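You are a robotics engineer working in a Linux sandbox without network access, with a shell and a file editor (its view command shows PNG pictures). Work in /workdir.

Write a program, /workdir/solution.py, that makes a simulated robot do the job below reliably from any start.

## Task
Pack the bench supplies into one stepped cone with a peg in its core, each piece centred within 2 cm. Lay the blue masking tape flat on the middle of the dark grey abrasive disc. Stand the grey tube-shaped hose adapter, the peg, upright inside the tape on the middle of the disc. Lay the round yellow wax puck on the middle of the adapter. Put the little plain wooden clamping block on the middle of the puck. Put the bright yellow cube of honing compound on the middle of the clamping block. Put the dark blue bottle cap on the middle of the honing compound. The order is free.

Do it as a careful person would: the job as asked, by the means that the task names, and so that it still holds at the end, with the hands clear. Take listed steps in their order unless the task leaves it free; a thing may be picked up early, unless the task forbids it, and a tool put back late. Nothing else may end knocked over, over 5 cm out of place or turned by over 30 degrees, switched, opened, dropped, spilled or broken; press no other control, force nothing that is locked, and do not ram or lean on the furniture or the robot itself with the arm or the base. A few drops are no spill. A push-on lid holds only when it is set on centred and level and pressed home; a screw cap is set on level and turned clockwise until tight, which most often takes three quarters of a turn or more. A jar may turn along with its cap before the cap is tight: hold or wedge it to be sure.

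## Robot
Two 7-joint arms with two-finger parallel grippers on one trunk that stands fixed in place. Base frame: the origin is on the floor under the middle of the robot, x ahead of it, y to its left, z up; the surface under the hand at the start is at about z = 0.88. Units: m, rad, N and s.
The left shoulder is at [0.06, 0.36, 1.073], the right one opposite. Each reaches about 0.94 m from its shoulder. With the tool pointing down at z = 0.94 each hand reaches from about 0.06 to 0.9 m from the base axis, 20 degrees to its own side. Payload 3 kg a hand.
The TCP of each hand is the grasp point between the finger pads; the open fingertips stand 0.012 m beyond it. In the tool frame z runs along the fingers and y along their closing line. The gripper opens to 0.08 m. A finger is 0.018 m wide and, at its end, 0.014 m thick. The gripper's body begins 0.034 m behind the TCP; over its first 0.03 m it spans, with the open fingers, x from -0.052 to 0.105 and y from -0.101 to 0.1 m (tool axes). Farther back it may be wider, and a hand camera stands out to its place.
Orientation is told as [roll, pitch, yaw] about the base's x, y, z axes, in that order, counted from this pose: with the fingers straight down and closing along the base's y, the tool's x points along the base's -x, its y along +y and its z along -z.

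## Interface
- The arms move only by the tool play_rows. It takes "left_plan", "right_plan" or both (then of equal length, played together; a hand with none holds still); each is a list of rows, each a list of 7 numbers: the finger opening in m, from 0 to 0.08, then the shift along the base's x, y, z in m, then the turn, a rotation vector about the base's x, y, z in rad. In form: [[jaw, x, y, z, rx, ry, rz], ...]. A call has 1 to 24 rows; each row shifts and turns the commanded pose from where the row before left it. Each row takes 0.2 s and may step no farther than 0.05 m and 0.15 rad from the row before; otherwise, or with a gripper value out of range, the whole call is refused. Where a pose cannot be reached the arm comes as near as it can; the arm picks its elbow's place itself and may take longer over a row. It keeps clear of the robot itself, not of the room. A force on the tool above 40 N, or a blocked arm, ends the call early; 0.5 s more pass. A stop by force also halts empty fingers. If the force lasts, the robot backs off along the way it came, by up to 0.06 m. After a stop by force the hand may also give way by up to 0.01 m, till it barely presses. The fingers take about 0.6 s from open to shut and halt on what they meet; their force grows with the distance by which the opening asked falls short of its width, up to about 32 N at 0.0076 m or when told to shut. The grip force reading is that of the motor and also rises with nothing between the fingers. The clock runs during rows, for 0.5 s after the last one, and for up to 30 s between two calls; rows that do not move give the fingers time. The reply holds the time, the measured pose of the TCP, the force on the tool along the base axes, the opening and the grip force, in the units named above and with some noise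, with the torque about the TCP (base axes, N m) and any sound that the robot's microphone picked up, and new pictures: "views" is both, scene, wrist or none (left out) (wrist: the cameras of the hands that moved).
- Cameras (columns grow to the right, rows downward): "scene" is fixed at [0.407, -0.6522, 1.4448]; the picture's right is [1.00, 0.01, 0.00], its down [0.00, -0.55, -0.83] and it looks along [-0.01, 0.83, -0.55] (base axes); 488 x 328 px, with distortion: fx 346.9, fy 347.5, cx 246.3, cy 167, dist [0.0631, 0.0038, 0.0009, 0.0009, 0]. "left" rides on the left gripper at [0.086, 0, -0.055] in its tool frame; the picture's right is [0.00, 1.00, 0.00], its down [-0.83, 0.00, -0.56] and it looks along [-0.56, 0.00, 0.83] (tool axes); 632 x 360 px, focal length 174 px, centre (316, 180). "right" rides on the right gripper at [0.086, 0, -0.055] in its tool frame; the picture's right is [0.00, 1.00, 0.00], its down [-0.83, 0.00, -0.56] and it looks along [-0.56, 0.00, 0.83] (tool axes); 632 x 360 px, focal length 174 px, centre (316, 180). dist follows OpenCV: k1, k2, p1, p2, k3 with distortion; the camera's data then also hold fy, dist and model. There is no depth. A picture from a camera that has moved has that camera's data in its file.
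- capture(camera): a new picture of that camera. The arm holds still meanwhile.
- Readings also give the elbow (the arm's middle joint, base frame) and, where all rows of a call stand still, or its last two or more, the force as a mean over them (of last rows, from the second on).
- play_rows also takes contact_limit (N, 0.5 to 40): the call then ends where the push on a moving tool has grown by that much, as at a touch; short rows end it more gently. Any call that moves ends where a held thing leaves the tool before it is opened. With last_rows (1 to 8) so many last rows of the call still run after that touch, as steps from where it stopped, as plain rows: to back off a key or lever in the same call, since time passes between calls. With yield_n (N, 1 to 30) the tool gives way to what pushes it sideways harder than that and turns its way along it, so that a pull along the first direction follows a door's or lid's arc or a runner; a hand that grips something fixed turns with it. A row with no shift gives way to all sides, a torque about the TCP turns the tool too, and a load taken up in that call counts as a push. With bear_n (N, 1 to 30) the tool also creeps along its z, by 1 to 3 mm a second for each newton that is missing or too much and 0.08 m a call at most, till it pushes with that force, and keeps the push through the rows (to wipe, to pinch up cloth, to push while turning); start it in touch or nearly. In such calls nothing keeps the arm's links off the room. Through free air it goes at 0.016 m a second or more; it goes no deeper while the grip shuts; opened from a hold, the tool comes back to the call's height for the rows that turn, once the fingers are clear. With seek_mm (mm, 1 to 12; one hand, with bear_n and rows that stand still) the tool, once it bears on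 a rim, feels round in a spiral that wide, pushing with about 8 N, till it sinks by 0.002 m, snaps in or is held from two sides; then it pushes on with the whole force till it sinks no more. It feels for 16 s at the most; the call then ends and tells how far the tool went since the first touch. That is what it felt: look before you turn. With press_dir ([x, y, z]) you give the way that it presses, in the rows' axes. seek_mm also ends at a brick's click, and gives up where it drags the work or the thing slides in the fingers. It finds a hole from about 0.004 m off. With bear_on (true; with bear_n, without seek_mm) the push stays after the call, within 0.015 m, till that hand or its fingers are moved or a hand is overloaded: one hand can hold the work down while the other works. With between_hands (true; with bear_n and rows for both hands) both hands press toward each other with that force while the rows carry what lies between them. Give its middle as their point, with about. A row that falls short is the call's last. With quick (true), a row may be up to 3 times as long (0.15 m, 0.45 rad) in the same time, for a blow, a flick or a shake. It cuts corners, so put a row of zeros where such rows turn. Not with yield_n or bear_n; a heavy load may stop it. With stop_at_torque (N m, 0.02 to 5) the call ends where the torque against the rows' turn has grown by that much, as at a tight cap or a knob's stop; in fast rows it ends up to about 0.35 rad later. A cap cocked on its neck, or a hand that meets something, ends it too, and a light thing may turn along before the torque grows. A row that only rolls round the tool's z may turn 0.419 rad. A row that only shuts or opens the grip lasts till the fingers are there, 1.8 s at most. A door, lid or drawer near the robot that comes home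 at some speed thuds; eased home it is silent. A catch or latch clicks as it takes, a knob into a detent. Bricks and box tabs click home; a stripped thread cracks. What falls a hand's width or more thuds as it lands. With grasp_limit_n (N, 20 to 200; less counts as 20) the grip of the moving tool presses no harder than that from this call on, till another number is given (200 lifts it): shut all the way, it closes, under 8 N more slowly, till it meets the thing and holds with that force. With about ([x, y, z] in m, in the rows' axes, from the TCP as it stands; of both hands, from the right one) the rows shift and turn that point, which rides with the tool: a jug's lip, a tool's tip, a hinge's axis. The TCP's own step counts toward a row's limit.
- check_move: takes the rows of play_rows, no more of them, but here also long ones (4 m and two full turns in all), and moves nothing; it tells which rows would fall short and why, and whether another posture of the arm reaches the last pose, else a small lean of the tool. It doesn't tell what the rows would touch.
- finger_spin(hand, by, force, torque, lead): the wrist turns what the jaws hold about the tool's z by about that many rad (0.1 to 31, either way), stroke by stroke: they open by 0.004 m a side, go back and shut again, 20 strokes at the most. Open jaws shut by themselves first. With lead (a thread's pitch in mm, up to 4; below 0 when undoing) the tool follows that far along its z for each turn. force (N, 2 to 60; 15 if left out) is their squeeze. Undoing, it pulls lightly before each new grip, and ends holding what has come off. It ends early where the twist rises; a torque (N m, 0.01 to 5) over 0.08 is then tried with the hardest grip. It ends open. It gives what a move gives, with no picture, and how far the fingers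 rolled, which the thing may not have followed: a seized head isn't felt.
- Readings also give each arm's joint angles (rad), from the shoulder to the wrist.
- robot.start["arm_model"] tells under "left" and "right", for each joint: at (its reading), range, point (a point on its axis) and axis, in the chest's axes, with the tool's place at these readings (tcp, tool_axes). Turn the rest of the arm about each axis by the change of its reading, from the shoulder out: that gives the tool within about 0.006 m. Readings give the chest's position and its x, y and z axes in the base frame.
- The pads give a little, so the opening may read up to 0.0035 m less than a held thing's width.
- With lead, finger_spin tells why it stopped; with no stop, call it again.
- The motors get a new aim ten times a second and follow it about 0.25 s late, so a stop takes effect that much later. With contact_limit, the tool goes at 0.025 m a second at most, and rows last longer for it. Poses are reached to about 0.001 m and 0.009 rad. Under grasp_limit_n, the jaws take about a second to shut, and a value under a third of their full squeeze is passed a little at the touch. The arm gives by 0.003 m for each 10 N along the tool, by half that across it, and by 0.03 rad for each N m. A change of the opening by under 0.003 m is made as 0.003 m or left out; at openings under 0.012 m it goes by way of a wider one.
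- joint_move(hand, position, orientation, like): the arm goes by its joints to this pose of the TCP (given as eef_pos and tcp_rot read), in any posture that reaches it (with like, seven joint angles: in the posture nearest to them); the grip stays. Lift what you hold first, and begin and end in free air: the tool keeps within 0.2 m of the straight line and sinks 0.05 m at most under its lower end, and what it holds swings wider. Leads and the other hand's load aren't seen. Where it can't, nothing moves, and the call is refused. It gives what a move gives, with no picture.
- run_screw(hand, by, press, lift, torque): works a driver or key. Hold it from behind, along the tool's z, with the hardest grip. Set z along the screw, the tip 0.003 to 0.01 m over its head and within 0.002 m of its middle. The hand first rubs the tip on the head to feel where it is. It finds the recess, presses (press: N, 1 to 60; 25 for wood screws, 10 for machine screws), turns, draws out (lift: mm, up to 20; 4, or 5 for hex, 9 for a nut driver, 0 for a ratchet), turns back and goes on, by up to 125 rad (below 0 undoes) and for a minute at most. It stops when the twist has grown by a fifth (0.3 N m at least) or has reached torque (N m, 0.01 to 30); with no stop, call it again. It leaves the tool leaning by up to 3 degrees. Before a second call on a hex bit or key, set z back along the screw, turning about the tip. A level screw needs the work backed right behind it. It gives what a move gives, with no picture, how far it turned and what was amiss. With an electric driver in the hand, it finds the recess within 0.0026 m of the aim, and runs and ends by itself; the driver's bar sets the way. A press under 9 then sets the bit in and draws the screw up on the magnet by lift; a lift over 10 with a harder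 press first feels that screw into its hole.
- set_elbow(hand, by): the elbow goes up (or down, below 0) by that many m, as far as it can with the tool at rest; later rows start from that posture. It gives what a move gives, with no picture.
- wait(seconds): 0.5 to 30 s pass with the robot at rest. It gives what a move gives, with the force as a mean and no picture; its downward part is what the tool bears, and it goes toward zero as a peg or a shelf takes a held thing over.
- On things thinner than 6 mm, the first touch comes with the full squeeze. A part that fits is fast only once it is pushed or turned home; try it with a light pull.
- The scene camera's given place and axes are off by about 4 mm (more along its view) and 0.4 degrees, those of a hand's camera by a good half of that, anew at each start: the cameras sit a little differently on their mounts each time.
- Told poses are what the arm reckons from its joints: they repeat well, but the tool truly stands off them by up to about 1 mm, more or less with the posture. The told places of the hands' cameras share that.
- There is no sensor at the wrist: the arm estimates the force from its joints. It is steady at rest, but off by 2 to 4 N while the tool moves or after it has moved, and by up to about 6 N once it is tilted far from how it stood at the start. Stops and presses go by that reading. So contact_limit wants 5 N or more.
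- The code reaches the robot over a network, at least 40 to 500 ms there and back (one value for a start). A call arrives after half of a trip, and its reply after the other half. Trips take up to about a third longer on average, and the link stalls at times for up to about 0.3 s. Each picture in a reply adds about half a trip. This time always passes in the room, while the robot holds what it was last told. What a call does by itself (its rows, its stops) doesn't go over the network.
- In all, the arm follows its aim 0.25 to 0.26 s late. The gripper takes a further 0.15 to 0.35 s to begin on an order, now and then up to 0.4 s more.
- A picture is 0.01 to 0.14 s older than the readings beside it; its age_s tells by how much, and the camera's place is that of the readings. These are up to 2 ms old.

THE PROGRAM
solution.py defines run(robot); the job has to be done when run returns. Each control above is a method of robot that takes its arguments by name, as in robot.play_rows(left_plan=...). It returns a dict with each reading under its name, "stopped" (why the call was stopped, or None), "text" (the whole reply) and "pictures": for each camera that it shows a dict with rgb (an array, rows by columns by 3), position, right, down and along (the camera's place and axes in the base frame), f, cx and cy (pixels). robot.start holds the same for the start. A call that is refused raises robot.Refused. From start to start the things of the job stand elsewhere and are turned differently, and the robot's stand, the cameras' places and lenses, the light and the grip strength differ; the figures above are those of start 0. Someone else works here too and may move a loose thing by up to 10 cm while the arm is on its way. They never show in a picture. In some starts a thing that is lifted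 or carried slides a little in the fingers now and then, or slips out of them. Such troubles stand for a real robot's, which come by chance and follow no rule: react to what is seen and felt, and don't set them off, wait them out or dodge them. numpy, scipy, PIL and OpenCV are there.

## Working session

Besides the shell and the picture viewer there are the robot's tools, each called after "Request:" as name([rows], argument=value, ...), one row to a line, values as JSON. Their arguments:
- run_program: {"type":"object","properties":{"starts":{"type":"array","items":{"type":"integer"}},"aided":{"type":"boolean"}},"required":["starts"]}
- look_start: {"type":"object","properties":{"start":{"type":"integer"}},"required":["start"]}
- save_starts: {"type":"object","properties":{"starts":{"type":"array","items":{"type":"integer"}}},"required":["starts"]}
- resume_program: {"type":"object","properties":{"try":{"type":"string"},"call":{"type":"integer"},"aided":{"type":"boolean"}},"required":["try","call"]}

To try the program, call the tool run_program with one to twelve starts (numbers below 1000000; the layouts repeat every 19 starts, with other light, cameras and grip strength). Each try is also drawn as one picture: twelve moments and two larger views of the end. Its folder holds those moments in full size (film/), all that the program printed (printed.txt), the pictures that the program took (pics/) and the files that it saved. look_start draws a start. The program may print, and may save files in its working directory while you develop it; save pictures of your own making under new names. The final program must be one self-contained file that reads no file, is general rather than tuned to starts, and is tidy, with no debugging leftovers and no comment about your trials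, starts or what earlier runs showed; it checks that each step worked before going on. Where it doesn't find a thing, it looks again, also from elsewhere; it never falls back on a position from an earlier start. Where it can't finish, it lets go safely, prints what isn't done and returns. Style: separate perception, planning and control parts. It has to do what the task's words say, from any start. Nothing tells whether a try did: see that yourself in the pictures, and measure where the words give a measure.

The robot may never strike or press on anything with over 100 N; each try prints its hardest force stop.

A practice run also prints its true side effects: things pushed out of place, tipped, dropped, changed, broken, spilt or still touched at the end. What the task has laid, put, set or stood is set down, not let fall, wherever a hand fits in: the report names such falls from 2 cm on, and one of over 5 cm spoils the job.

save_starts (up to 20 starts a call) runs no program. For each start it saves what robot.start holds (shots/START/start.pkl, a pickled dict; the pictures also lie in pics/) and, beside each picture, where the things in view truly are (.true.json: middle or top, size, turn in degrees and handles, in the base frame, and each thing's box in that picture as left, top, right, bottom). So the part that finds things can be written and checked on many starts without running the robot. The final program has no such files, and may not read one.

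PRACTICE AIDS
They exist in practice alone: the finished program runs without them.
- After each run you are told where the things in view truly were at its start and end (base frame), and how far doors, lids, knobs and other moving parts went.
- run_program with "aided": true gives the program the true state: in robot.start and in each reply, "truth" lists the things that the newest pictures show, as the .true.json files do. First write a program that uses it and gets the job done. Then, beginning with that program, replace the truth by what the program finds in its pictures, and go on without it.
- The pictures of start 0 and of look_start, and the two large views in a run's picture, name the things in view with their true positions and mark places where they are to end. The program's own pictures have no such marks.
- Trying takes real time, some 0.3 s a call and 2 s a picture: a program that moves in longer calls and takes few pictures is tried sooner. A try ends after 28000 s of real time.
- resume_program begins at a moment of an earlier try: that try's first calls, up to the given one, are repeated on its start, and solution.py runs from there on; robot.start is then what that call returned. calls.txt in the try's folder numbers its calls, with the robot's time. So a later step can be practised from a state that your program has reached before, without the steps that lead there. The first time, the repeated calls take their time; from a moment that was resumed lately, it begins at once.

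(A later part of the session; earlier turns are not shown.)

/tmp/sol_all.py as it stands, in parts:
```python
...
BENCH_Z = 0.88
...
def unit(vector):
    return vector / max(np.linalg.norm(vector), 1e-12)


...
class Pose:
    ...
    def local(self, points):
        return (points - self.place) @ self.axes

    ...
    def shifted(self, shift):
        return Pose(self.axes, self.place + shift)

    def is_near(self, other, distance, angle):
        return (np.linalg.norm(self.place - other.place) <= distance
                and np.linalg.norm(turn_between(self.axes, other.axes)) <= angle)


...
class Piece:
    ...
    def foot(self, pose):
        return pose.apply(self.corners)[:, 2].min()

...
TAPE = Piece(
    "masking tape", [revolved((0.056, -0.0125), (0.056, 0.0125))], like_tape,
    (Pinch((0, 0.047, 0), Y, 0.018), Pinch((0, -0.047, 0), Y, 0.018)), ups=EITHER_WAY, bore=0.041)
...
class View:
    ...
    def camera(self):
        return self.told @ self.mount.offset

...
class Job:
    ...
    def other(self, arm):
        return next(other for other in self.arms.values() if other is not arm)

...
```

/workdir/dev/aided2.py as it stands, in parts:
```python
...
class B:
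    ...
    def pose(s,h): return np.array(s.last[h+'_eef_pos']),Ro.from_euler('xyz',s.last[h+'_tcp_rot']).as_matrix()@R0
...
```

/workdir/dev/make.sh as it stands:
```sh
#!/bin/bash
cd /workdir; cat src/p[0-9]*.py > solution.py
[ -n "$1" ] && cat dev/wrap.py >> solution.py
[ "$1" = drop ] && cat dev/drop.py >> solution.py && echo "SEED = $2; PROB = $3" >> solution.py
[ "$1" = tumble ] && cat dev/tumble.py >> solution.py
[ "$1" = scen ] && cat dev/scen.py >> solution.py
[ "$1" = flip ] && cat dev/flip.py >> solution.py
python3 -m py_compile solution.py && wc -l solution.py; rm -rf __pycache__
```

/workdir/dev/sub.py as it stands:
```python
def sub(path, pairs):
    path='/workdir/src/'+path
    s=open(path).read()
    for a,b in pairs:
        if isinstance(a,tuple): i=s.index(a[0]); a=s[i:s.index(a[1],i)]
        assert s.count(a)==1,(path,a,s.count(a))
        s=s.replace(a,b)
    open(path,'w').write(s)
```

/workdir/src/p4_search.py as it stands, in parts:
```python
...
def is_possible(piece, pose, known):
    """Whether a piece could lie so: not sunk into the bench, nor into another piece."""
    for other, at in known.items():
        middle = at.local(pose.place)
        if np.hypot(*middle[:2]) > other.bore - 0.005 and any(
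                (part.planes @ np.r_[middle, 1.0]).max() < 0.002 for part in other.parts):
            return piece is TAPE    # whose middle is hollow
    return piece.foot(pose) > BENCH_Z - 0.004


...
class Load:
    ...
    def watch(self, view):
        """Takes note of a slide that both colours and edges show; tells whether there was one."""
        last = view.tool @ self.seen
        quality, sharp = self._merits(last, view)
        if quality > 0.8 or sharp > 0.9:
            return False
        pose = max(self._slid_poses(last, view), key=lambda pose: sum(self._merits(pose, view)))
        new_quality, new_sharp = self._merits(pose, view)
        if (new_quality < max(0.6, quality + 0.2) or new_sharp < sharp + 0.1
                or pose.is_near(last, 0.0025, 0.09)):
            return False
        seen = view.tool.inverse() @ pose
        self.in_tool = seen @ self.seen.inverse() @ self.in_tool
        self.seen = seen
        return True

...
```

View /workdir/dev/z.png

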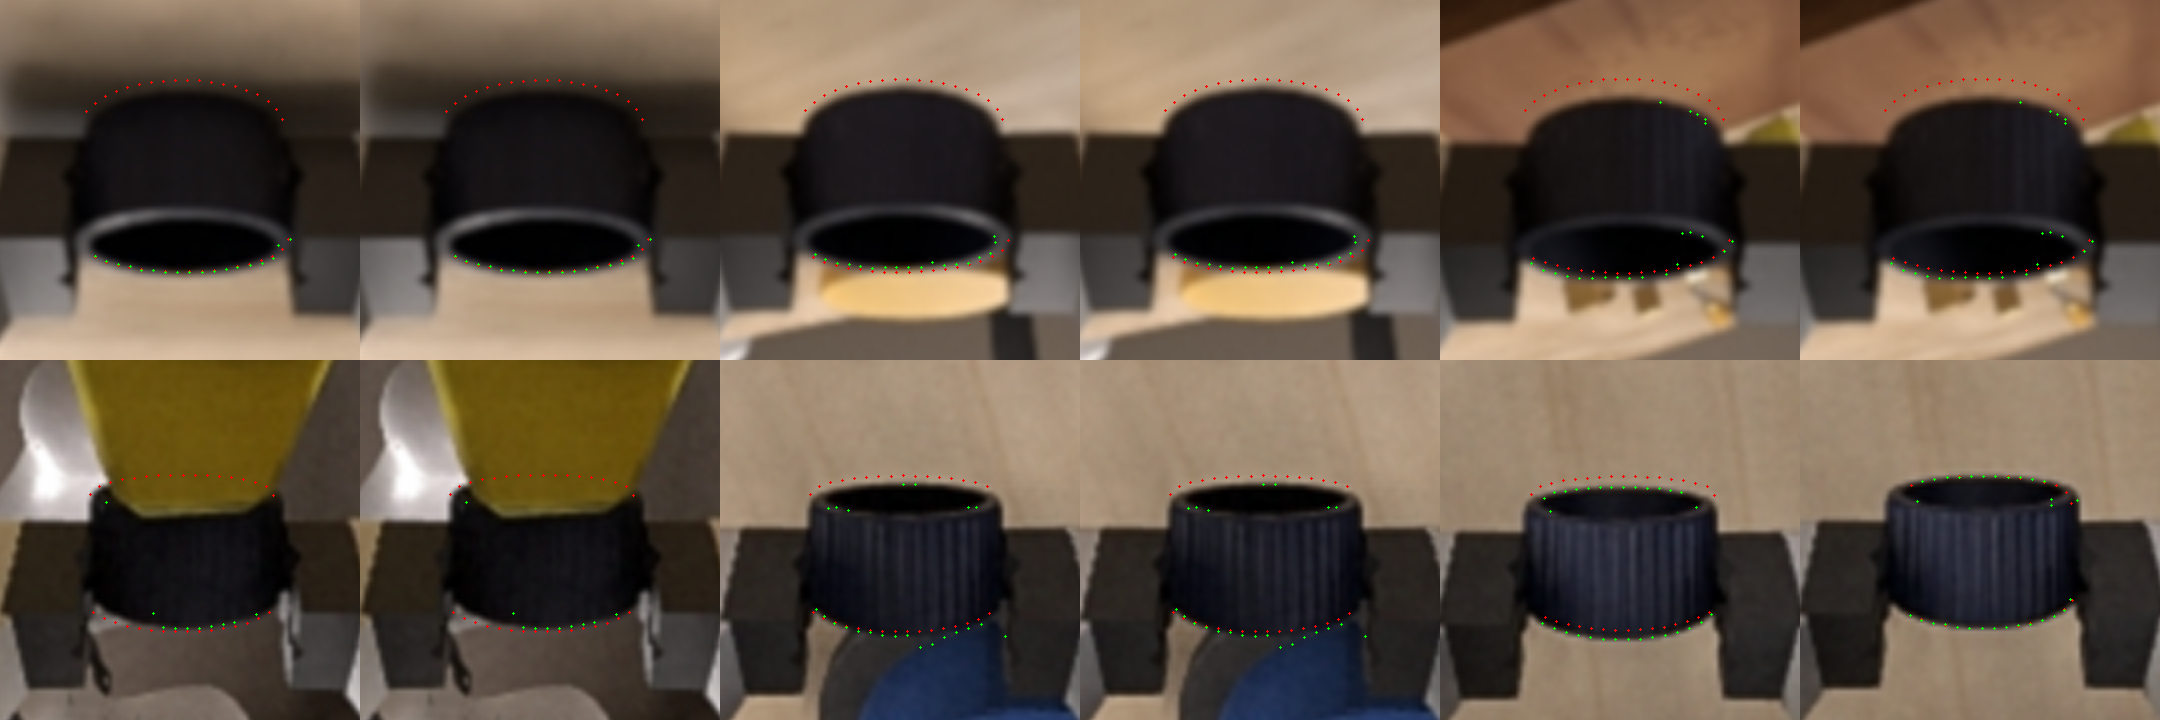

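```bash
cd /workdir && cat > /tmp/e.py <<'EOF'
import sys; sys.path.insert(0,'/workdir/dev')
from sub import sub
sub('p4_search.py',[
('''    for other, at in known.items():
        middle = at.local(pose.place)
        if np.hypot(*middle[:2]) > other.bore - 0.005 and any(
                (part.planes @ np.r_[middle, 1.0]).max() < 0.002 for part in other.parts):
            return piece is TAPE    # whose middle is hollow
    return piece.foot(pose) > BENCH_Z - 0.004
''','''    def holds_middle(other):
        middle = known[other].local(pose.place)
        return np.hypot(*middle[:2]) > other.bore - 0.005 and any(
            (part.planes @ np.r_[middle, 1.0]).max() < 0.002 for part in other.parts)

    hollow = piece.bore > 0
    return piece.foot(pose) > BENCH_Z - 0.004 and (hollow or not any(map(holds_middle, known)))
'''),
('''        if (new_quality < max(0.6, quality + 0.2) or new_sharp < sharp + 0.1
                or pose.is_near(last, 0.0025, 0.09)):
            return False
''','''        sight = unit(last.place - view.camera.place)    # along which a picture tells little
        shown = pose.shifted(-0.85 * ((pose.place - last.place) @ sight) * sight)
        if (new_quality < max(0.6, quality + 0.2) or new_sharp < sharp + 0.1
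                or shown.is_near(last, 0.0025, 0.09)):
            return False
''')])
EOF
python3 /tmp/e.py; time python3 dev/loads_abs.py 2>&1 | grep -v "start30 1[3-6].* -  " | tail -40; cat dev/flip.py dev/wrap.py
```

```text
012_start30 112 tape SLID q0 1.00 old 0.09/0.21 new 1.00/0.98 err before [  0   1 -11] after [0 0 1]
012_start30 133 adapter SLID q0 0.63 old 0.60/0.64 new 0.97/0.93 err before [ 2  2 -7] after [2 0 0]
012_start30 184 adapter SLID q0 0.99 old 0.71/0.74 new 0.97/0.88 err before [  3   0 -12] after [1 0 0]
012_start30 205 puck SLID q0 0.99 old 0.42/0.24 new 0.68/0.82 err before [-4 -1 -5] after [-2 -1 -1]
012_start30 207 puck SLID q0 0.99 old 0.16/0.21 new 0.99/0.70 err before [-6 -1 -5] after [-3  0  0]
012_start31 88 adapter SLID q0 0.62 old 0.60/0.60 new 0.96/0.92 err before [ 0 -1 -5] after [ 2  0 -1]
012_start31 313 adapter -    q0 0.86 old 0.84/0.70 new 0.84/0.70 err before [ 1 -1 -7] after [ 1 -1 -7]
012_start31 315 adapter -    q0 0.86 old 0.81/0.63 new 0.81/0.63 err before [ 2  0 -6] after [ 2  0 -6]
012_start31 317 adapter SLID q0 0.86 old 0.74/0.54 new 1.00/0.72 err before [ 2  0 -7] after [ 2  0 -2]
U 013_start114 102 block SLID q0 0.98 old 0.65/0.76 new 0.92/0.87 est [ 1 -1 -1]
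U 013_start116 45 tape SLID q0 1.00 old 0.08/0.22 new 1.00/0.98 est [ 0  0 13]
U 013_start116 127 block SLID q0 0.97 old 0.23/0.25 new 1.00/0.97 est [-2  0 13]
U 013_start116 129 block SLID q0 0.97 old 0.22/0.22 new 1.00/0.91 est [-2  0 23]
U 013_start118 127 compound SLID q0 1.00 old 0.41/0.41 new 1.00/0.99 est [2 0 2]
U 013_start118 135 compound SLID q0 1.00 old 0.48/0.46 new 1.00/0.97 est [ 3 -1  4]
014_start34 226 compound SLID q0 0.85 old 0.79/0.73 new 1.00/0.87 err before [1 1 0] after [0 1 0]
U 015_start120 127 compound SLID q0 1.00 old 0.07/0.18 new 1.00/0.99 est [ 0  0 20]
U 015_start122 167 compound SLID q0 0.99 old 0.11/0.25 new 0.98/0.97 est [14  1 12]
U 015_start124 65 adapter SLID q0 0.99 old 0.41/0.44 new 0.95/0.89 est [ 1  0 11]
U 015_start124 67 adapter SLID q0 0.99 old 0.29/0.33 new 0.97/0.73 est [ 3 -1 23]
017_start41 87 puck SLID q0 1.00 old 0.20/0.25 new 1.00/0.96 err before [ -2  -1 -13] after [-1  0  0]
017_start41 153 block SLID q0 0.95 old 0.05/0.14 new 0.88/0.72 err before [ 11   0 -19] after [-2 -1  0]
017_start46 136 block SLID q0 0.75 old 0.66/0.69 new 0.86/0.83 err before [ 3 -3 -2] after [ 1 -2 -3]
017_start46 396 cap -    q0 0.01 old 0.50/0.95 new 0.50/0.95 err before [ 4  1 -2] after [ 4  1 -2]
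017_start46 477 compound -    q0 0.96 old 0.71/0.54 new 0.71/0.54 err before [3 4 0] after [3 4 0]
017_start46 999 tape SLID q0 1.00 old 0.17/0.33 new 1.00/0.99 err before [ 2  2 -8] after [1 2 0]
471 [(113, 122), (30, 48), (12, 34), (9, 29), (0, 13)]


# ---- development: a false belief makes the program turn the block and the cap over once ----
_tell = Scene.tell_ends
_lied = set()
def _t(self, piece, views):
    pose = self.poses[piece]
    if pose.place[2] > 0.98 and piece not in _lied:
        _lied.add(piece); self.poses[piece] = Pose(pose.axes * (1, -1, -1), pose.place); print('LIED', piece.name)
        return
    if abs(pose.axes[2, 2]) > .95 and (v := unevenness(piece, pose, views, solids(self.poses, piece))):
        _tell(self, piece, views); print('ENDS', piece.name, np.round(v, 3), int(round(pose.axes[2, 2])), '->', int(round(self.poses[piece].axes[2, 2])))
Scene.tell_ends = _t
_fa = Scene.find_all
def _f(self, *a): _fa(self, *a); self.strayed |= {BLOCK, CAP}
Scene.find_all = _f


# ---- development wrapper ----
import pickle as _pickle, traceback as _tb, sys as _sys
_run = run
class _Rec:
    def __init__(s, robot):
        s.r = robot; s.start = robot.start; s.Refused = robot.Refused; s.n = 0; s.f = open('log.pkl', 'wb'); _pickle.dump(('start', {}, robot.start, ''), s.f); s.truth = {}
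    def __getattr__(s, name):
        def call(**k):
            f = _sys._getframe(1); st = []
            while f and f.f_code.co_name not in ('run', 'build', '_b'):
                if f.f_code.co_name not in ('<genexpr>', '_play', 'play'): st.append(f.f_code.co_name)
                f = f.f_back
            where = '<'.join(st[:3])
            rep = getattr(s.r, name)(**k); s.n += 1; _pickle.dump((name, k, rep, where), s.f)
            if name == 'play_rows':
                h = 'left' if 'left_plan' in k else 'right'
                print(f"   #{s.n} t{rep['time']} {where} {h[0]} n{len(k[h+'_plan'])}", rep[h+'_eef_pos'], rep[h+'_tcp_rot'], 'F', rep[h+'_contact_force'], 'o', rep[h+'_opening'], (rep['stopped'] or '')[:70], [x for x in rep if 'reach' in x] or '')
            elif name == 'check_move': print(f"   #{s.n} check", rep['text'][:300].replace('\n', ' | '))
            for t in rep.get('truth') or []:
                n = t['name']
                if n in ("abrasive disc","masking tape","hose adapter","beeswax puck","clamping block","honing compound","lid"):
                    if n not in s.truth or np.linalg.norm(np.subtract(t['centre'], s.truth[n]['centre'])) > .0015: print('      truth', n, t['centre'], t['yaw'], t['tilt'], t['foot_top_z'])
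                    s.truth[n] = t
            return rep
        return call
_confirm = Scene.confirm
def _c(self, piece, views, held=()):
    r = _confirm(self, piece, views, held)
    if r is not Verdict.HIDDEN:
        print('      confirm', piece.name, r.name, self.poses[piece].place.round(4), 'q%.2f' % judge(piece, self.poses[piece], views, solids(self.poses, piece) + list(held)).quality if len(views) < 5 else '')
    return r
Scene.confirm = _c
_ff = find_fallen
def find_fallen(piece, *a):
    r = _ff(piece, *a)
    print('      find_fallen', piece.name, 'q%.2f' % r.quality, r.pose and (r.pose.place.round(4), r.pose.axes[2].round(2)))
    return r
_build = Job.build
def _b(self):
    try: _build(self)
    except Exception: _tb.print_exc(file=_sys.stdout); raise
Job.build = _b
def run(robot):
    rec = _Rec(robot)
    try: _run(rec)
    except Exception: _tb.print_exc(file=_sys.stdout)
    finally:
        rec.f.close(); print('\n' * 3000)
real	1m45.925s
user	1m44.026s
sys	0m1.262s
```

```bash
cd /workdir && dev/make.sh flip
```

```text
1894 solution.py
```

Request:
run_program(starts=[43,46,36,53,56], aided=true)

```text
start 43: the program ran to its end; ended at 895 s after 494 calls; force stops 0; side effects: none; picture: runs/018_start43/film.png
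truly, at the start (base frame, m): masking tape middle [0.435, 0.098, 0.892], turned 99.0 degrees; abrasive disc middle [0.514, -0.095, 0.884], turned -85.0 degrees; hose adapter middle [0.484, 0.323, 0.925], turned -164.0 degrees; beeswax puck middle [0.707, -0.164, 0.891], turned -159.0 degrees; clamping block middle [0.415, -0.31, 0.893], turned 71.0 degrees; honing compound middle [0.556, -0.282, 0.893], turned -106.0 degrees; lid middle [0.58, -0.336, 0.888], turned -90.0 degrees; worn carbide insert middle [0.679, 0.22, 0.954], turned -108.0 degrees; helical cutterhead middle [0.679, 0.23, 0.923], turned -90.0 degrees; cutterhead cradle middle [0.679, 0.22, 0.903], turned -90.0 degrees; carbide insert middle [0.662, 0.02, 0.885], turned -90.0 degrees; carbide insert middle [0.686, 0.02, 0.885], turned -72.0 degrees; insert tray middle [0.674, 0.0, 0.888], turned -90.0 degrees; carbide insert middle [0.662, -0.02, 0.885], turned -81.0 degrees; brass brush middle [0.761, 0.219, 0.889], turned -87.0 degrees; star wrench middle [0.79, 0.01, 0.889], turned -90.0 degrees
truly, at the end (base frame, m): masking tape middle [0.514, -0.095, 0.901], turned 98.0 degrees; abrasive disc middle [0.514, -0.095, 0.884], turned -85.0 degrees; hose adapter middle [0.513, -0.095, 0.934], turned 166.0 degrees; beeswax puck middle [0.512, -0.096, 0.99], turned 172.0 degrees; clamping block middle [0.514, -0.097, 1.014], turned 72.0 degrees; honing compound middle [0.513, -0.096, 1.04], turned -76.0 degrees; lid middle [0.513, -0.097, 1.061], turned 27.0 degrees; beech blank middle [0.474, -0.536, 0.9], turned -85.0 degrees; wax tin lid middle [0.604, -0.556, 0.916], turned -90.0 degrees; wax tin middle [0.604, -0.556, 0.899], turned -90.0 degrees; waterstone middle [0.674, 0.51, 0.898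], turned -90.0 degrees; wooden mallet middle [0.594, -0.716, 0.91], turned 2.0 degrees; sanding block middle [0.684, -0.456, 0.895], turned -5.0 degrees

start 46: the program ran to its end; ended at 696 s after 407 calls; force stops 0; side effects: none; picture: runs/018_start46/film.png
truly, at the start (base frame, m): masking tape middle [0.508, 0.29, 0.892], turned 179.0 degrees; abrasive disc middle [0.382, -0.025, 0.884], turned 93.0 degrees; hose adapter middle [0.462, 0.463, 0.925], turned -141.0 degrees; beeswax puck middle [0.451, -0.159, 0.891], turned 79.0 degrees; clamping block middle [0.624, -0.123, 0.893], turned 0.0 degrees; honing compound middle [0.435, -0.29, 0.893], turned 21.0 degrees; lid middle [0.53, -0.315, 0.888], turned -90.0 degrees; worn carbide insert middle [0.629, 0.22, 0.954], turned -108.0 degrees; walnut panel middle [0.659, -0.275, 0.889], turned -90.0 degrees; helical cutterhead middle [0.629, 0.23, 0.923], turned -90.0 degrees; sanding block middle [0.634, -0.435, 0.895], turned -5.0 degrees; cutterhead cradle middle [0.629, 0.22, 0.903], turned -90.0 degrees; wax tin lid middle [0.554, -0.535, 0.916], turned -90.0 degrees; wax tin middle [0.554, -0.535, 0.899], turned -90.0 degrees; brass brush middle [0.711, 0.219, 0.889], turned -87.0 degrees; carbide insert middle [0.612, 0.02, 0.885], turned -90.0 degrees
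truly, at the end (base frame, m): masking tape middle [0.381, -0.024, 0.901], turned 153.0 degrees; abrasive disc middle [0.382, -0.025, 0.884], turned 93.0 degrees; hose adapter middle [0.382, -0.026, 0.934], turned 159.0 degrees; beeswax puck middle [0.382, -0.028, 0.99], turned 49.0 degrees; clamping block middle [0.385, -0.027, 1.014], turned 62.0 degrees; honing compound middle [0.383, -0.028, 1.04], turned -38.0 degrees; lid middle [0.385, -0.024, 1.061], turned -42.0 degrees; beech blank middle [0.424, -0.515, 0.9], turned -85.0 degrees; wax tin lid middle [0.554, -0.535, 0.916], turned -90.0 degrees; wax tin middle [0.554, -0.535, 0.899], turned -90.0 degrees; wooden mallet middle [0.544, -0.695, 0.91], turned 2.0 degrees; waterstone middle [0.624, 0.51, 0.898], turned -90.0 degrees; sanding block middle [0.634, -0.435, 0.895], turned -5.0 degrees; pine board middle [0.515, 0.89, 0.894], turned -90.0 degrees; bench chisel middle [0.709, 0.504, 0.891], turned 180.0 degrees

start 36: the program ran to its end; ended at 901 s after 875 calls; force stops 0; side effects: none; picture: runs/018_start36/film.png
truly, at the start (base frame, m): masking tape middle [0.5, 0.159, 0.892], turned -90.0 degrees; abrasive disc middle [0.529, -0.004, 0.884], turned -16.0 degrees; hose adapter middle [0.506, 0.497, 0.925], turned 24.0 degrees; beeswax puck middle [0.446, -0.209, 0.891], turned -150.0 degrees; clamping block middle [0.814, -0.106, 0.893], turned 101.0 degrees; honing compound middle [0.421, -0.341, 0.893], turned -172.0 degrees; lid middle [0.58, -0.291, 0.888], turned -90.0 degrees; worn carbide insert middle [0.679, 0.27, 0.954], turned -108.0 degrees; walnut panel middle [0.709, -0.251, 0.889], turned -90.0 degrees; helical cutterhead middle [0.679,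 0.28, 0.923], turned -90.0 degrees; sanding block middle [0.684, -0.411, 0.895], turned -5.0 degrees; cutterhead cradle middle [0.679, 0.27, 0.903], turned -90.0 degrees; wax tin lid middle [0.604, -0.511, 0.916], turned -90.0 degrees; carbide insert middle [0.662, 0.07, 0.885], turned -90.0 degrees; beech blank middle [0.474, -0.491, 0.9], turned -85.0 degrees; carbide insert middle [0.686, 0.07, 0.885], turned -72.0 degrees
truly, at the end (base frame, m): masking tape middle [0.529, -0.004, 0.901], turned -92.0 degrees; abrasive disc middle [0.529, -0.004, 0.884], turned -16.0 degrees; hose adapter middle [0.53, -0.003, 0.934], turned -6.0 degrees; beeswax puck middle [0.527, -0.004, 0.99], turned -151.0 degrees; clamping block middle [0.528, -0.004, 1.014], turned 8.0 degrees; honing compound middle [0.528, -0.006, 1.04], turned -52.0 degrees; lid middle [0.563, -0.122, 0.888], turned -74.0 degrees; walnut panel middle [0.709, -0.251, 0.889], turned -90.0 degrees; carbide insert middle [0.662, 0.03, 0.885], turned -81.0 degrees; carbide insert middle [0.686, 0.03, 0.885], turned -63.0 degrees; insert tray middle [0.674, 0.05, 0.888], turned -90.0 degrees; carbide insert middle [0.662, 0.07, 0.885], turned -90.0 degrees; carbide insert middle [0.686, 0.07, 0.885], turned -72.0 degrees; star wrench middle [0.79, 0.06, 0.889], turned -90.0 degrees; sanding block middle [0.684, -0.411, 0.895], turned -5.0 degrees; beech blank middle [0.474, -0.491, 0.9], turned -85.0 degrees

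start 53: the program ran to its end; ended at 732 s after 428 calls; force stops 0; side effects: none; picture: runs/018_start53/film.png
truly, at the start (base frame, m): masking tape middle [0.541, 0.23, 0.892], turned 167.0 degrees; abrasive disc middle [0.435, 0.047, 0.884], turned 103.0 degrees; hose adapter middle [0.576, 0.516, 0.925], turned 10.0 degrees; beeswax puck middle [0.452, -0.137, 0.891], turned 139.0 degrees; clamping block middle [0.597, -0.072, 0.893], turned -109.0 degrees; honing compound middle [0.497, -0.248, 0.893], turned 152.0 degrees; lid middle [0.58, -0.234, 0.888], turned -90.0 degrees; worn carbide insert middle [0.679, 0.22, 0.954], turned -108.0 degrees; walnut panel middle [0.709, -0.194, 0.889], turned -90.0 degrees; helical cutterhead middle [0.679, 0.23, 0.923], turned -90.0 degrees; carbide insert middle [0.662, -0.02, 0.885], turned -81.0 degrees; carbide insert middle [0.686, -0.02, 0.885], turned -63.0 degrees; cutterhead cradle middle [0.679, 0.22, 0.903], turned -90.0 degrees; insert tray middle [0.674, 0.0, 0.888], turned -90.0 degrees; sanding block middle [0.684, -0.354, 0.895], turned -5.0 degrees; carbide insert middle [0.662, 0.02, 0.885], turned -90.0 degrees
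truly, at the end (base frame, m): masking tape middle [0.434, 0.047, 0.901], turned 168.0 degrees; abrasive disc middle [0.435, 0.047, 0.884], turned 103.0 degrees; hose adapter middle [0.435, 0.047, 0.934], turned -15.0 degrees; beeswax puck middle [0.434, 0.047, 0.99], turned 141.0 degrees; clamping block middle [0.436, 0.049, 1.014], turned -109.0 degrees; honing compound middle [0.437, 0.048, 1.04], turned 151.0 degrees; lid middle [0.436, 0.048, 1.061], turned -75.0 degrees; beech blank middle [0.474, -0.434, 0.9], turned -85.0 degrees; wax tin lid middle [0.604, -0.454, 0.916], turned -90.0 degrees; wax tin middle [0.604, -0.454, 0.899], turned -90.0 degrees; wooden mallet middle [0.594, -0.614, 0.91], turned 2.0 degrees; waterstone middle [0.674, 0.51, 0.898], turned -90.0 degrees

start 56: the program ran to its end; ended at 725 s after 384 calls; force stops 0; side effects: none; picture: runs/018_start56/film.png
truly, at the start (base frame, m): masking tape middle [0.391, 0.047, 0.892], turned -78.0 degrees; abrasive disc middle [0.486, -0.146, 0.884], turned 16.0 degrees; hose adapter middle [0.43, 0.387, 0.925], turned -97.0 degrees; beeswax puck middle [0.359, -0.445, 0.891], turned 112.0 degrees; clamping block middle [0.548, -0.317, 0.893], turned -42.0 degrees; honing compound middle [0.533, -0.513, 0.893], turned 28.0 degrees; lid middle [0.53, -0.402, 0.888], turned -90.0 degrees; worn carbide insert middle [0.629, 0.17, 0.954], turned -108.0 degrees; insert screw middle [0.629, 0.17, 0.951], turned -90.0 degrees; helical cutterhead middle [0.629, 0.18, 0.923], turned -90.0 degrees; carbide insert middle [0.612, -0.03, 0.885], turned -90.0 degrees; carbide insert middle [0.636, -0.03, 0.885], turned -72.0 degrees; insert tray middle [0.624, -0.05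, 0.888], turned -90.0 degrees; star wrench middle [0.74, -0.04, 0.889], turned -90.0 degrees; carbide insert middle [0.612, -0.07, 0.885], turned -81.0 degrees; carbide insert middle [0.636, -0.07, 0.885], turned -63.0 degrees
truly, at the end (base frame, m): masking tape middle [0.486, -0.147, 0.901], turned -78.0 degrees; abrasive disc middle [0.486, -0.146, 0.884], turned 16.0 degrees; hose adapter middle [0.487, -0.147, 0.934], turned -128.0 degrees; beeswax puck middle [0.485, -0.148, 0.99], turned -158.0 degrees; clamping block middle [0.484, -0.148, 1.014], turned -135.0 degrees; honing compound middle [0.486, -0.149, 1.04], turned -2.0 degrees; lid middle [0.488, -0.147, 1.061], turned -92.0 degrees; beech blank middle [0.424, -0.602, 0.9], turned -85.0 degrees; wax tin lid middle [0.554, -0.622, 0.916], turned -90.0 degrees; wax tin middle [0.554, -0.622, 0.899], turned -90.0 degrees; sanding block middle [0.634, -0.522, 0.895], turned -5.0 degrees; waterstone middle [0.624, 0.46, 0.898], turned -90.0 degrees; wooden mallet middle [0.544, -0.782, 0.91], turned 2.0 degrees
```

```bash
cd /workdir; for s in 43 46 53 56 36; do echo "== $s"; grep -v "^   #\|^      truth\|^      confirm\|^$\|find_fallen" runs/018_start$s/printed.txt | uniq -c | cut -c1-150 | head -70; done
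```

```text
== 43
      1 Taking the masking tape to the stack.
      1 Taking the hose adapter to the stack.
      1 Taking the wax puck to the stack.
      1 Setback: the wax puck is not where it was.
      1 Taking the wax puck to the stack.
      1 Taking the clamping block to the stack.
      1 LIED clamping block
      1 Taking the clamping block to another place.
      1 Taking the clamping block to the stack.
      1 Looking from where the hand is: the left hand did not reach its place.
      1 ENDS clamping block [0.042 0.039 0.039 0.045] 1 -> -1
      1 Taking the clamping block to another place.
      1 Taking the clamping block to the stack.
      1 ENDS clamping block [0.014 0.014 0.016 0.015] 1 -> 1
      1 Taking the honing compound to the stack.
      1 Taking the bottle cap to the stack.
      1 LIED bottle cap
      1 Taking the bottle cap to another place.
      1 Taking the bottle cap to the stack.
      1 ENDS bottle cap [0.2   0.173 0.164 0.096] 1 -> -1
      1 Taking the bottle cap to another place.
      1 The bottle cap has slid in the fingers.
      1 Taking the bottle cap to the stack.
      1 The bottle cap has slid in the fingers.
      1 Setback: the stack is not as it was left.
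      1 Taking the bottle cap to the stack.
      1 ENDS bottle cap [0.243 0.16  0.172 0.119] 1 -> -1
      1 Taking the bottle cap to another place.
      1 The bottle cap has slid in the fingers.
      1 Taking the bottle cap to the stack.
      1 ENDS bottle cap [0.008 0.008 0.007 0.008] 1 -> 1
      1 ENDS bottle cap [0.008 0.007 0.007 0.007] 1 -> 1
      1 The stack is complete.
== 46
      1 Taking the masking tape to the stack.
      1 Taking the hose adapter to the stack.
      1 Taking the wax puck to the stack.
      1 Taking the clamping block to the stack.
      1 LIED clamping block
      1 Taking the clamping block to another place.
      1 Taking the clamping block to the stack.
      1 ENDS clamping block [0.045 0.044 0.045 0.052] 1 -> -1
      1 Taking the clamping block to another place.
      1 Taking the clamping block to the stack.
      1 ENDS clamping block [0.016 0.014 0.016 0.012] 1 -> 1
      1 Taking the honing compound to the stack.
      1 Taking the bottle cap to the stack.
      1 LIED bottle cap
      1 Taking the bottle cap to another place.
      1 Taking the bottle cap to the stack.
      1 Setback: the bottle cap slipped out of the fingers.
      1 Taking the bottle cap to the stack.
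      1 ENDS bottle cap [0.173 0.242 0.162 0.188] 1 -> -1
      1 Taking the bottle cap to another place.
      1 Taking the bottle cap to the stack.
      1 Looking from where the hand is: the left hand did not reach its place.
      1 ENDS bottle cap [0.007 0.009 0.007 0.007] 1 -> 1
      1 Looking from where the hand is: the left hand did not reach its place.
      1 ENDS bottle cap [0.01  0.006 0.007 0.006] 1 -> 1
      1 The stack is complete.
== 53
      1 Taking the masking tape to the stack.
      1 Taking the hose adapter to the stack.
      1 The hose adapter has slid in the fingers.
      1 Taking the wax puck to the stack.
      1 Looking from where the hand is: the left hand did not reach its place.
      1 Setback: the wax puck is not where it was.
      1 Taking the wax puck to the stack.
      1 Taking the clamping block to the stack.
      1 LIED clamping block
      1 Taking the clamping block to another place.
      1 Taking the clamping block to the stack.
      1 ENDS clamping block [0.046 0.041 0.042 0.046] 1 -> -1
      1 Taking the clamping block to another place.
      1 Taking the clamping block to the stack.
      1 Setback: the clamping block is not where it was.
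      1 Taking the clamping block to the stack.
      1 ENDS clamping block [0.018 0.016 0.016 0.019] 1 -> 1
      1 Taking the honing compound to the stack.
      1 Taking the bottle cap to the stack.
      1 LIED bottle cap
      1 Taking the bottle cap to another place.
      1 Setback: the hand was held up with the bottle cap.
      1 Looking from where the hand is: the left hand did not reach its place.
      1 Setback: the hand was held up with the bottle cap.
      1 Taking the bottle cap to the stack.
      1 ENDS bottle cap [0.175 0.216 0.171 0.123] 1 -> -1
      1 Taking the bottle cap to another place.
      1 Taking the bottle cap to the stack.
      1 ENDS bottle cap [0.012 0.01  0.012 0.012] 1 -> 1
      1 ENDS bottle cap [0.011 0.011 0.012 0.018] 1 -> 1
      1 The stack is complete.
== 56
      1 Taking the masking tape to the stack.
      1 Taking the hose adapter to the stack.
      1 Taking the wax puck to the stack.
      1 Taking the clamping block to the stack.
      1 LIED clamping block
      1 Taking the clamping block to another place.
      1 The clamping block has slid in the fingers.
      1 Taking the clamping block to the stack.
      1 ENDS clamping block [0.035 0.04  0.04  0.037] 1 -> -1
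      1 Taking the clamping block to another place.
      1 Taking the clamping block to the stack.
      1 ENDS clamping block [0.016 0.018 0.018 0.014] 1 -> 1
      1 Taking the honing compound to the stack.
      1 Taking the bottle cap to the stack.
      1 LIED bottle cap
      1 Taking the bottle cap to another place.
      1 Taking the bottle cap to the stack.
      1 ENDS bottle cap [0.29  0.165 0.196 0.133] 1 -> -1
      1 Taking the bottle cap to another place.
      1 Taking the bottle cap to the stack.
      1 ENDS bottle cap [0.016 0.013 0.019 0.016] 1 -> 1
      1 ENDS bottle cap [0.015 0.013 0.019 0.019] 1 -> 1
      1 The stack is complete.
== 36
      1 Taking the masking tape to the stack.
      1 Taking the hose adapter to the stack.
      1 Taking the wax puck to the stack.
      1 Taking the clamping block to the stack.
      1 LIED clamping block
      1 Taking the clamping block to another place.
      1 Taking the clamping block to the stack.
      1 Setback: there is no way on with the clamping block.
      3 Looking from where the hand is: the left hand did not reach its place.
      1 ENDS clamping block [0.027 0.033] 1 -> -1
      1 Setback: the hand was held up with the clamping block.
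      1 Taking the clamping block to another place.
      1 Taking the clamping block to the stack.
      1 ENDS clamping block [0.016 0.014 0.017 0.019] 1 -> 1
      1 Taking the honing compound to the stack.
      1 Taking the bottle cap to the stack.
      1 LIED bottle cap
      1 Taking the bottle cap to another place.
      1 Taking the bottle cap to the stack.
      1 ENDS bottle cap [0.141 0.211 0.174 0.139] 1 -> -1
      1 Taking the bottle cap to another place.
      1 Taking the bottle cap to the stack.
      1 Setback: the hand was held up with the bottle cap.
      4 Looking from where the hand is: the right hand did not reach its place.
      1 ENDS bottle cap [0.184 0.228 0.187] 1 -> -1
      1 Setback: the hand was held up with the bottle cap.
     22 Setback: the right hand did not reach its place.
      1 The right hand did not get back: the right hand did not reach its place.
      1 Not done: bottle cap.
```

```bash
cd /workdir && grep -n "held up with the bottle cap" runs/018_start36/printed.txt | head -2; n=$(grep -n "held up with the bottle cap" runs/018_start36/printed.txt | head -1 | cut -d: -f1); sed -n "$((n-22)),$((n+34))p" runs/018_start36/printed.txt | grep -v confirm | cut -c1-230
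```

```text
470:Setback: the hand was held up with the bottle cap.
487:Setback: the hand was held up with the bottle cap.
      truth lid [0.551, -0.194, 0.895] -92.0 89 [0.88, 0.91]
   #337 t581.8 set_jaw<withdraw<deliver r n1 [0.5587, -0.1943, 0.9055] [0.012, 0.628, -0.033] F [-0.7, 1.8, -1.1] o 0.0386  
   #338 t583.6 follow<withdraw<deliver r n6 [0.5778, -0.1955, 0.9631] [0.012, 0.626, -0.033] F [-1.1, 0.8, -3.6] o 0.0386  
   #339 t584.5 set_jaw<withdraw<deliver r n1 [0.5778, -0.1954, 0.9628] [0.012, 0.626, -0.033] F [-0.9, 0.7, -3.4] o 0.0477  
   #341 check every row is in reach
Taking the bottle cap to the stack.
   #342 t590.8 follow<travel<take r n24 [0.5424, -0.1954, 1.0108] [-0.22, 0.084, 1.934] F [1.2, 0.8, 0.0] o 0.0477  
   #343 t593.9 follow<travel<take r n13 [0.5217, -0.195, 1.0113] [0.0, 0.738, 3.117] F [2.9, -0.1, -2.0] o 0.0477  
   #344 t594.7 set_jaw<take<transfer r n1 [0.5217, -0.195, 1.0116] [-0.002, 0.737, 3.114] F [3.0, 0.3, -1.9] o 0.0477  
   #346 t596.7 follow<reach_round<take r n6 [0.5215, -0.1916, 0.9289] [-0.003, 0.737, 3.098] F [0.4, 1.5, 0.6] o 0.0477  
   #348 t599.0 follow<reach_round<take r n8 [0.5437, -0.1924, 0.9036] [-0.002, 0.726, 3.103] F [0.8, 1.6, 0.0] o 0.0477  
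   #349 t600.7 set_jaw<take<transfer r n1 [0.5437, -0.1923, 0.9036] [-0.002, 0.726, 3.103] F [0.8, 1.7, 0.0] o 0.029  
   #351 t603.9 follow<carry<deliver r n6 [0.5758, -0.1512, 0.9187] [-0.31, 0.354, 2.78] F [1.2, 0.7, -0.1] o 0.029  
      truth lid [0.58, -0.149, 0.909] -105.0 71 [0.888, 0.929]
   #353 t606.3 follow<carry<deliver r n6 [0.5878, -0.1304, 0.9198] [-0.372, 0.173, 2.686] F [0.8, 1.2, -0.2] o 0.029  ['right hand out of reach, approached as far as the arm can']
      truth lid [0.591, -0.127, 0.909] -113.0 61 [0.888, 0.931]
   #355 t607.8 follow<carry<deliver r n9 [0.5872, -0.1302, 0.9237] [-0.372, 0.173, 2.688] F [1.8, 1.6, -1.6] o 0.029  ['right hand out of reach, approached as far as the arm can']
      truth lid [0.591, -0.127, 0.913] -113.0 61 [0.892, 0.934]
Setback: the hand was held up with the bottle cap.
   #357 t610.0 follow<sink_till_touch<abandon r n9 [0.5875, -0.1305, 0.9068] [-0.379, 0.175, 2.685] F [0.6, 1.3, 1.1] o 0.029 stopped in row 5 (right hand): the force on the tool changed by as muc 
      truth lid [0.591, -0.127, 0.897] -113.0 62 [0.875, 0.918]
   #358 t611.2 set_jaw<withdraw<abandon r n1 [0.5869, -0.1299, 0.9066] [-0.379, 0.175, 2.685] F [0.8, 0.7, 0.6] o 0.0389  
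      truth lid [0.563, -0.122, 0.888] -74.0 180 [0.88, 0.896]
   #359 t612.6 follow<withdraw<abandon r n6 [0.575, -0.1397, 0.9402] [-0.379, 0.177, 2.685] F [1.1, 1.8, -1.0] o 0.0389  ['right hand out of reach, approached as far as the arm can']
   #360 t613.7 set_jaw<withdraw<abandon r n1 [0.575, -0.1397, 0.9401] [-0.379, 0.177, 2.685] F [1.1, 1.7, -1.0] o 0.0479  
   #361 t614.5 follow<travel<look_from r n24 [0.5734, -0.1395, 0.9479] [-0.384, 0.187, 2.674] F [0.5, 1.2, -0.2] o 0.0479  ['right hand out of reach, approached as far as the arm can']
Looking from where the hand is: the right hand did not reach its place.
   #363 t615.5 follow<travel<look_from r n24 [0.5727, -0.1402, 0.9515] [-0.384, 0.187, 2.674] F [0.7, 1.5, -2.1] o 0.0479  ['right hand out of reach, approached as far as the arm can']
Looking from where the hand is: the right hand did not reach its place.
   #365 t616.4 follow<travel<look_from r n13 [0.5719, -0.141, 0.9553] [-0.384, 0.187, 2.674] F [1.2, 1.4, -2.2] o 0.0479  ['right hand out of reach, approached as far as the arm can']
Looking from where the hand is: the right hand did not reach its place.
   #367 t617.3 follow<travel<look_from r n10 [0.5708, -0.1409, 0.9579] [-0.389, 0.197, 2.674] F [1.7, 1.5, -1.5] o 0.0479  ['right hand out of reach, approached as far as the arm can']
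Looking from where the hand is: the right hand did not reach its place.
      find_fallen bottle cap q0.72 (array([ 0.5636, -0.1217,  0.888 ]), array([0., 0., 1.]))
ENDS bottle cap [0.184 0.228 0.187] 1 -> -1
Setback: the hand was held up with the bottle cap.
   #369 check right hand would fall short: row 1, 2, 3, 4, 5, 6, 7, 8, 9, 10, 11, 12 (row 1: joint 3, 6 at its end (1 is at the shoulder); short by 0.01 m and 0.0 rad; another posture of the arm reaches the last pose)
   #370 check right hand would fall short: row 1, 2, 3, 4, 5, 6, 7, 8, 9, 10, 11, 12 (row 1: joint 3, 6 at its end (1 is at the shoulder); short by 0.013 m and 0.0 rad; another posture of the arm reaches the last pose)
   #371 check right hand would fall short: row 1, 2, 3, 4, 5, 6, 7, 8, 9, 10, 11, 12 (row 1: joint 3, 6 at its end (1 is at the shoulder); short by 0.008 m and 0.0 rad; another posture of the arm reaches the last pose)
   #372 check right hand would fall short: row 1, 2, 3, 4, 5, 6, 7, 8, 9, 10, 11, 12 (row 1: joint 3, 6 at its end (1 is at the shoulder); short by 0.008 m and 0.0 rad; another posture of the arm reaches the last pose)
   #373 check right hand would fall short: row 1, 2, 3, 4, 5, 6, 7, 8, 9, 10, 11, 12 (row 1: joint 3, 6 at its end (1 is at the shoulder); short by 0.008 m and 0.0 rad; another posture of the arm reaches the last pose)
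   #374 check right hand would fall short: row 1, 2, 3, 4, 5, 6, 7, 8, 9, 10, 11, 12 (row 1: joint 3, 6 at its end (1 is at the shoulder); short by 0.008 m and 0.0 rad; another posture of the arm reaches the last pose)
   #375 check right hand would fall short: row 1, 2, 3, 4, 5, 6, 7, 8, 9, 10, 11, 12 (row 1: joint 3, 6 at its end (1 is at the shoulder); short by 0.01 m and 0.0 rad; another posture of the arm reaches the last pose)
   #376 check right hand would fall short: row 1, 2, 3, 4, 5, 6, 7, 8, 9, 10, 11, 12 (row 1: joint 3, 6 at its end (1 is at the shoulder); short by 0.007 m and 0.0 rad; another posture of the arm reaches the last pose)
   #377 check right hand would fall short: row 1, 2, 3, 4, 5, 6, 7, 8, 9, 10, 11 (row 1: joint 3, 6 at its end (1 is at the shoulder); short by 0.013 m and 0.0 rad; another posture of the arm reaches the last pose)
   #378 check right hand would fall short: row 1, 2, 3, 4, 5, 6, 7, 8, 9, 10, 11, 12 (row 1: joint 3, 6 at its end (1 is at the shoulder); short by 0.007 m and 0.0 rad; another posture of the arm reaches the last pose)
   #379 check right hand would fall short: row 1, 2, 3, 4, 5, 6, 7, 8, 9, 10, 11, 12 (row 1: joint 3, 6 at its end (1 is at the shoulder); short by 0.009 m and 0.0 rad; another posture of the arm reaches the last pose)
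   #380 check right hand would fall short: row 1, 2, 3, 4, 5, 6, 7, 8, 9, 10, 11, 12, 13 (row 1: joint 3, 6 at its end (1 is at the shoulder); short by 0.009 m and 0.0 rad; another posture of the arm reaches the last pose)
   #381 check right hand would fall short: row 1, 2, 3, 4, 5, 6, 7, 8, 9, 10, 11, 12 (row 1: joint 3, 6 at its end (1 is at the shoulder); short by 0.008 m and 0.0 rad; another posture of the arm reaches the last pose)
   #382 check right hand would fall short: row 1, 2, 3, 4, 5, 6, 7, 8, 9, 10, 11 (row 1: joint 3, 6 at its end (1 is at the shoulder); short by 0.008 m and 0.0 rad; another posture of the arm reaches the last pose)
   #383 check right hand would fall short: row 1, 2, 3, 4, 5, 6, 7, 8, 9, 10, 11, 12 (row 1: joint 3, 6 at its end (1 is at the shoulder); short by 0.014 m and 0.0 rad; another posture of the arm reaches the last pose)
   #384 check right hand would fall short: row 1, 2, 3, 4, 5, 6, 7, 8, 9, 10, 11, 12, 13 (row 1: joint 3, 6 at its end (1 is at the shoulder); short by 0.014 m and 0.0 rad; another posture of the arm reaches the last pose)
   #385 check right hand would fall short: row 1, 2, 3, 4, 5, 6, 7, 8, 9, 10, 11, 12 (row 1: joint 3, 6 at its end (1 is at the shoulder); short by 0.019 m and 0.0 rad; another posture of the arm reaches the last pose)
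```

```bash
cd /workdir && for s in 53 43 46; do echo == $s; grep -B3 "Looking from where" runs/018_start$s/printed.txt | grep -v confirm | cut -c1-250; done
```

```text
== 53
   #86 t163.5 follow<travel<look_from l n12 [0.4325, -0.1015, 1.1093] [0.002, 0.0, -1.045] F [0.5, -0.1, -0.5] o 0.0798  
   #88 t166.8 follow<travel<look_from l n13 [0.4145, -0.1521, 1.1108] [-0.004, -0.002, 0.394] F [0.1, -0.3, -0.1] o 0.0798  
   #90 t170.6 follow<travel<look_from l n12 [0.4586, -0.1751, 1.1104] [0.0, 0.008, 1.747] F [-0.4, -0.8, -0.4] o 0.0798  
Looking from where the hand is: the left hand did not reach its place.
--
   #328 t564.0 follow<travel<look_from l n12 [0.4481, -0.0519, 1.1232] [0.0, -0.005, -0.97] F [0.0, -0.7, -1.1] o 0.0477  
   #330 t567.3 follow<travel<look_from l n13 [0.4352, -0.1031, 1.1235] [-0.006, 0.0, 0.469] F [-1.4, -0.6, -0.5] o 0.0477  
   #332 t569.0 follow<travel<look_from l n12 [0.4472, -0.1077, 1.1233] [-0.002, 0.0, 0.853] F [-1.5, -1.0, -1.1] o 0.0477  ['left hand out of reach, approached as far as the arm can']
Looking from where the hand is: the left hand did not reach its place.
== 43
   #192 t345.1 follow<travel<look_from l n12 [0.4893, -0.0622, 1.1102] [0.0, 0.005, -0.937] F [0.4, -1.3, 0.9] o 0.0585  
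   #194 t348.6 follow<travel<look_from l n13 [0.4799, -0.1135, 1.1101] [0.0, -0.007, 0.513] F [1.0, -0.1, -0.2] o 0.0585  
   #196 t351.9 follow<travel<look_from l n12 [0.5252, -0.131, 1.1094] [-0.005, 0.002, 1.834] F [1.0, -1.0, 0.3] o 0.0585  ['left hand out of reach, approached as far as the arm can']
Looking from where the hand is: the left hand did not reach its place.
== 46
   #392 t668.0 follow<travel<look_from l n12 [0.3617, 0.0103, 1.1383] [0.0, -0.005, -1.019] F [1.4, -0.8, -0.2] o 0.0477  
   #394 t671.3 follow<travel<look_from l n13 [0.3462, -0.0396, 1.1386] [0.0, 0.006, 0.426] F [-0.9, -2.0, -0.5] o 0.0477  
   #396 t673.6 follow<travel<look_from l n12 [0.3703, -0.0517, 1.1381] [0.007, 0.003, 1.117] F [-0.9, -0.1, -1.7] o 0.0477  ['left hand out of reach, approached as far as the arm can']
Looking from where the hand is: the left hand did not reach its place.
--
   #401 t684.9 follow<travel<look_from l n12 [0.361, 0.0111, 1.1389] [-0.003, 0.002, -1.023] F [-0.9, -1.7, 0.6] o 0.0477  
   #403 t688.2 follow<travel<look_from l n13 [0.3458, -0.0408, 1.1388] [0.007, 0.0, 0.426] F [0.5, 0.2, -0.4] o 0.0477  
   #405 t690.4 follow<travel<look_from l n12 [0.3693, -0.0519, 1.1383] [0.005, 0.003, 1.117] F [-1.5, -2.2, -0.6] o 0.0477  ['left hand out of reach, approached as far as the arm can']
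Looking from where the hand is: the left hand did not reach its place.
```

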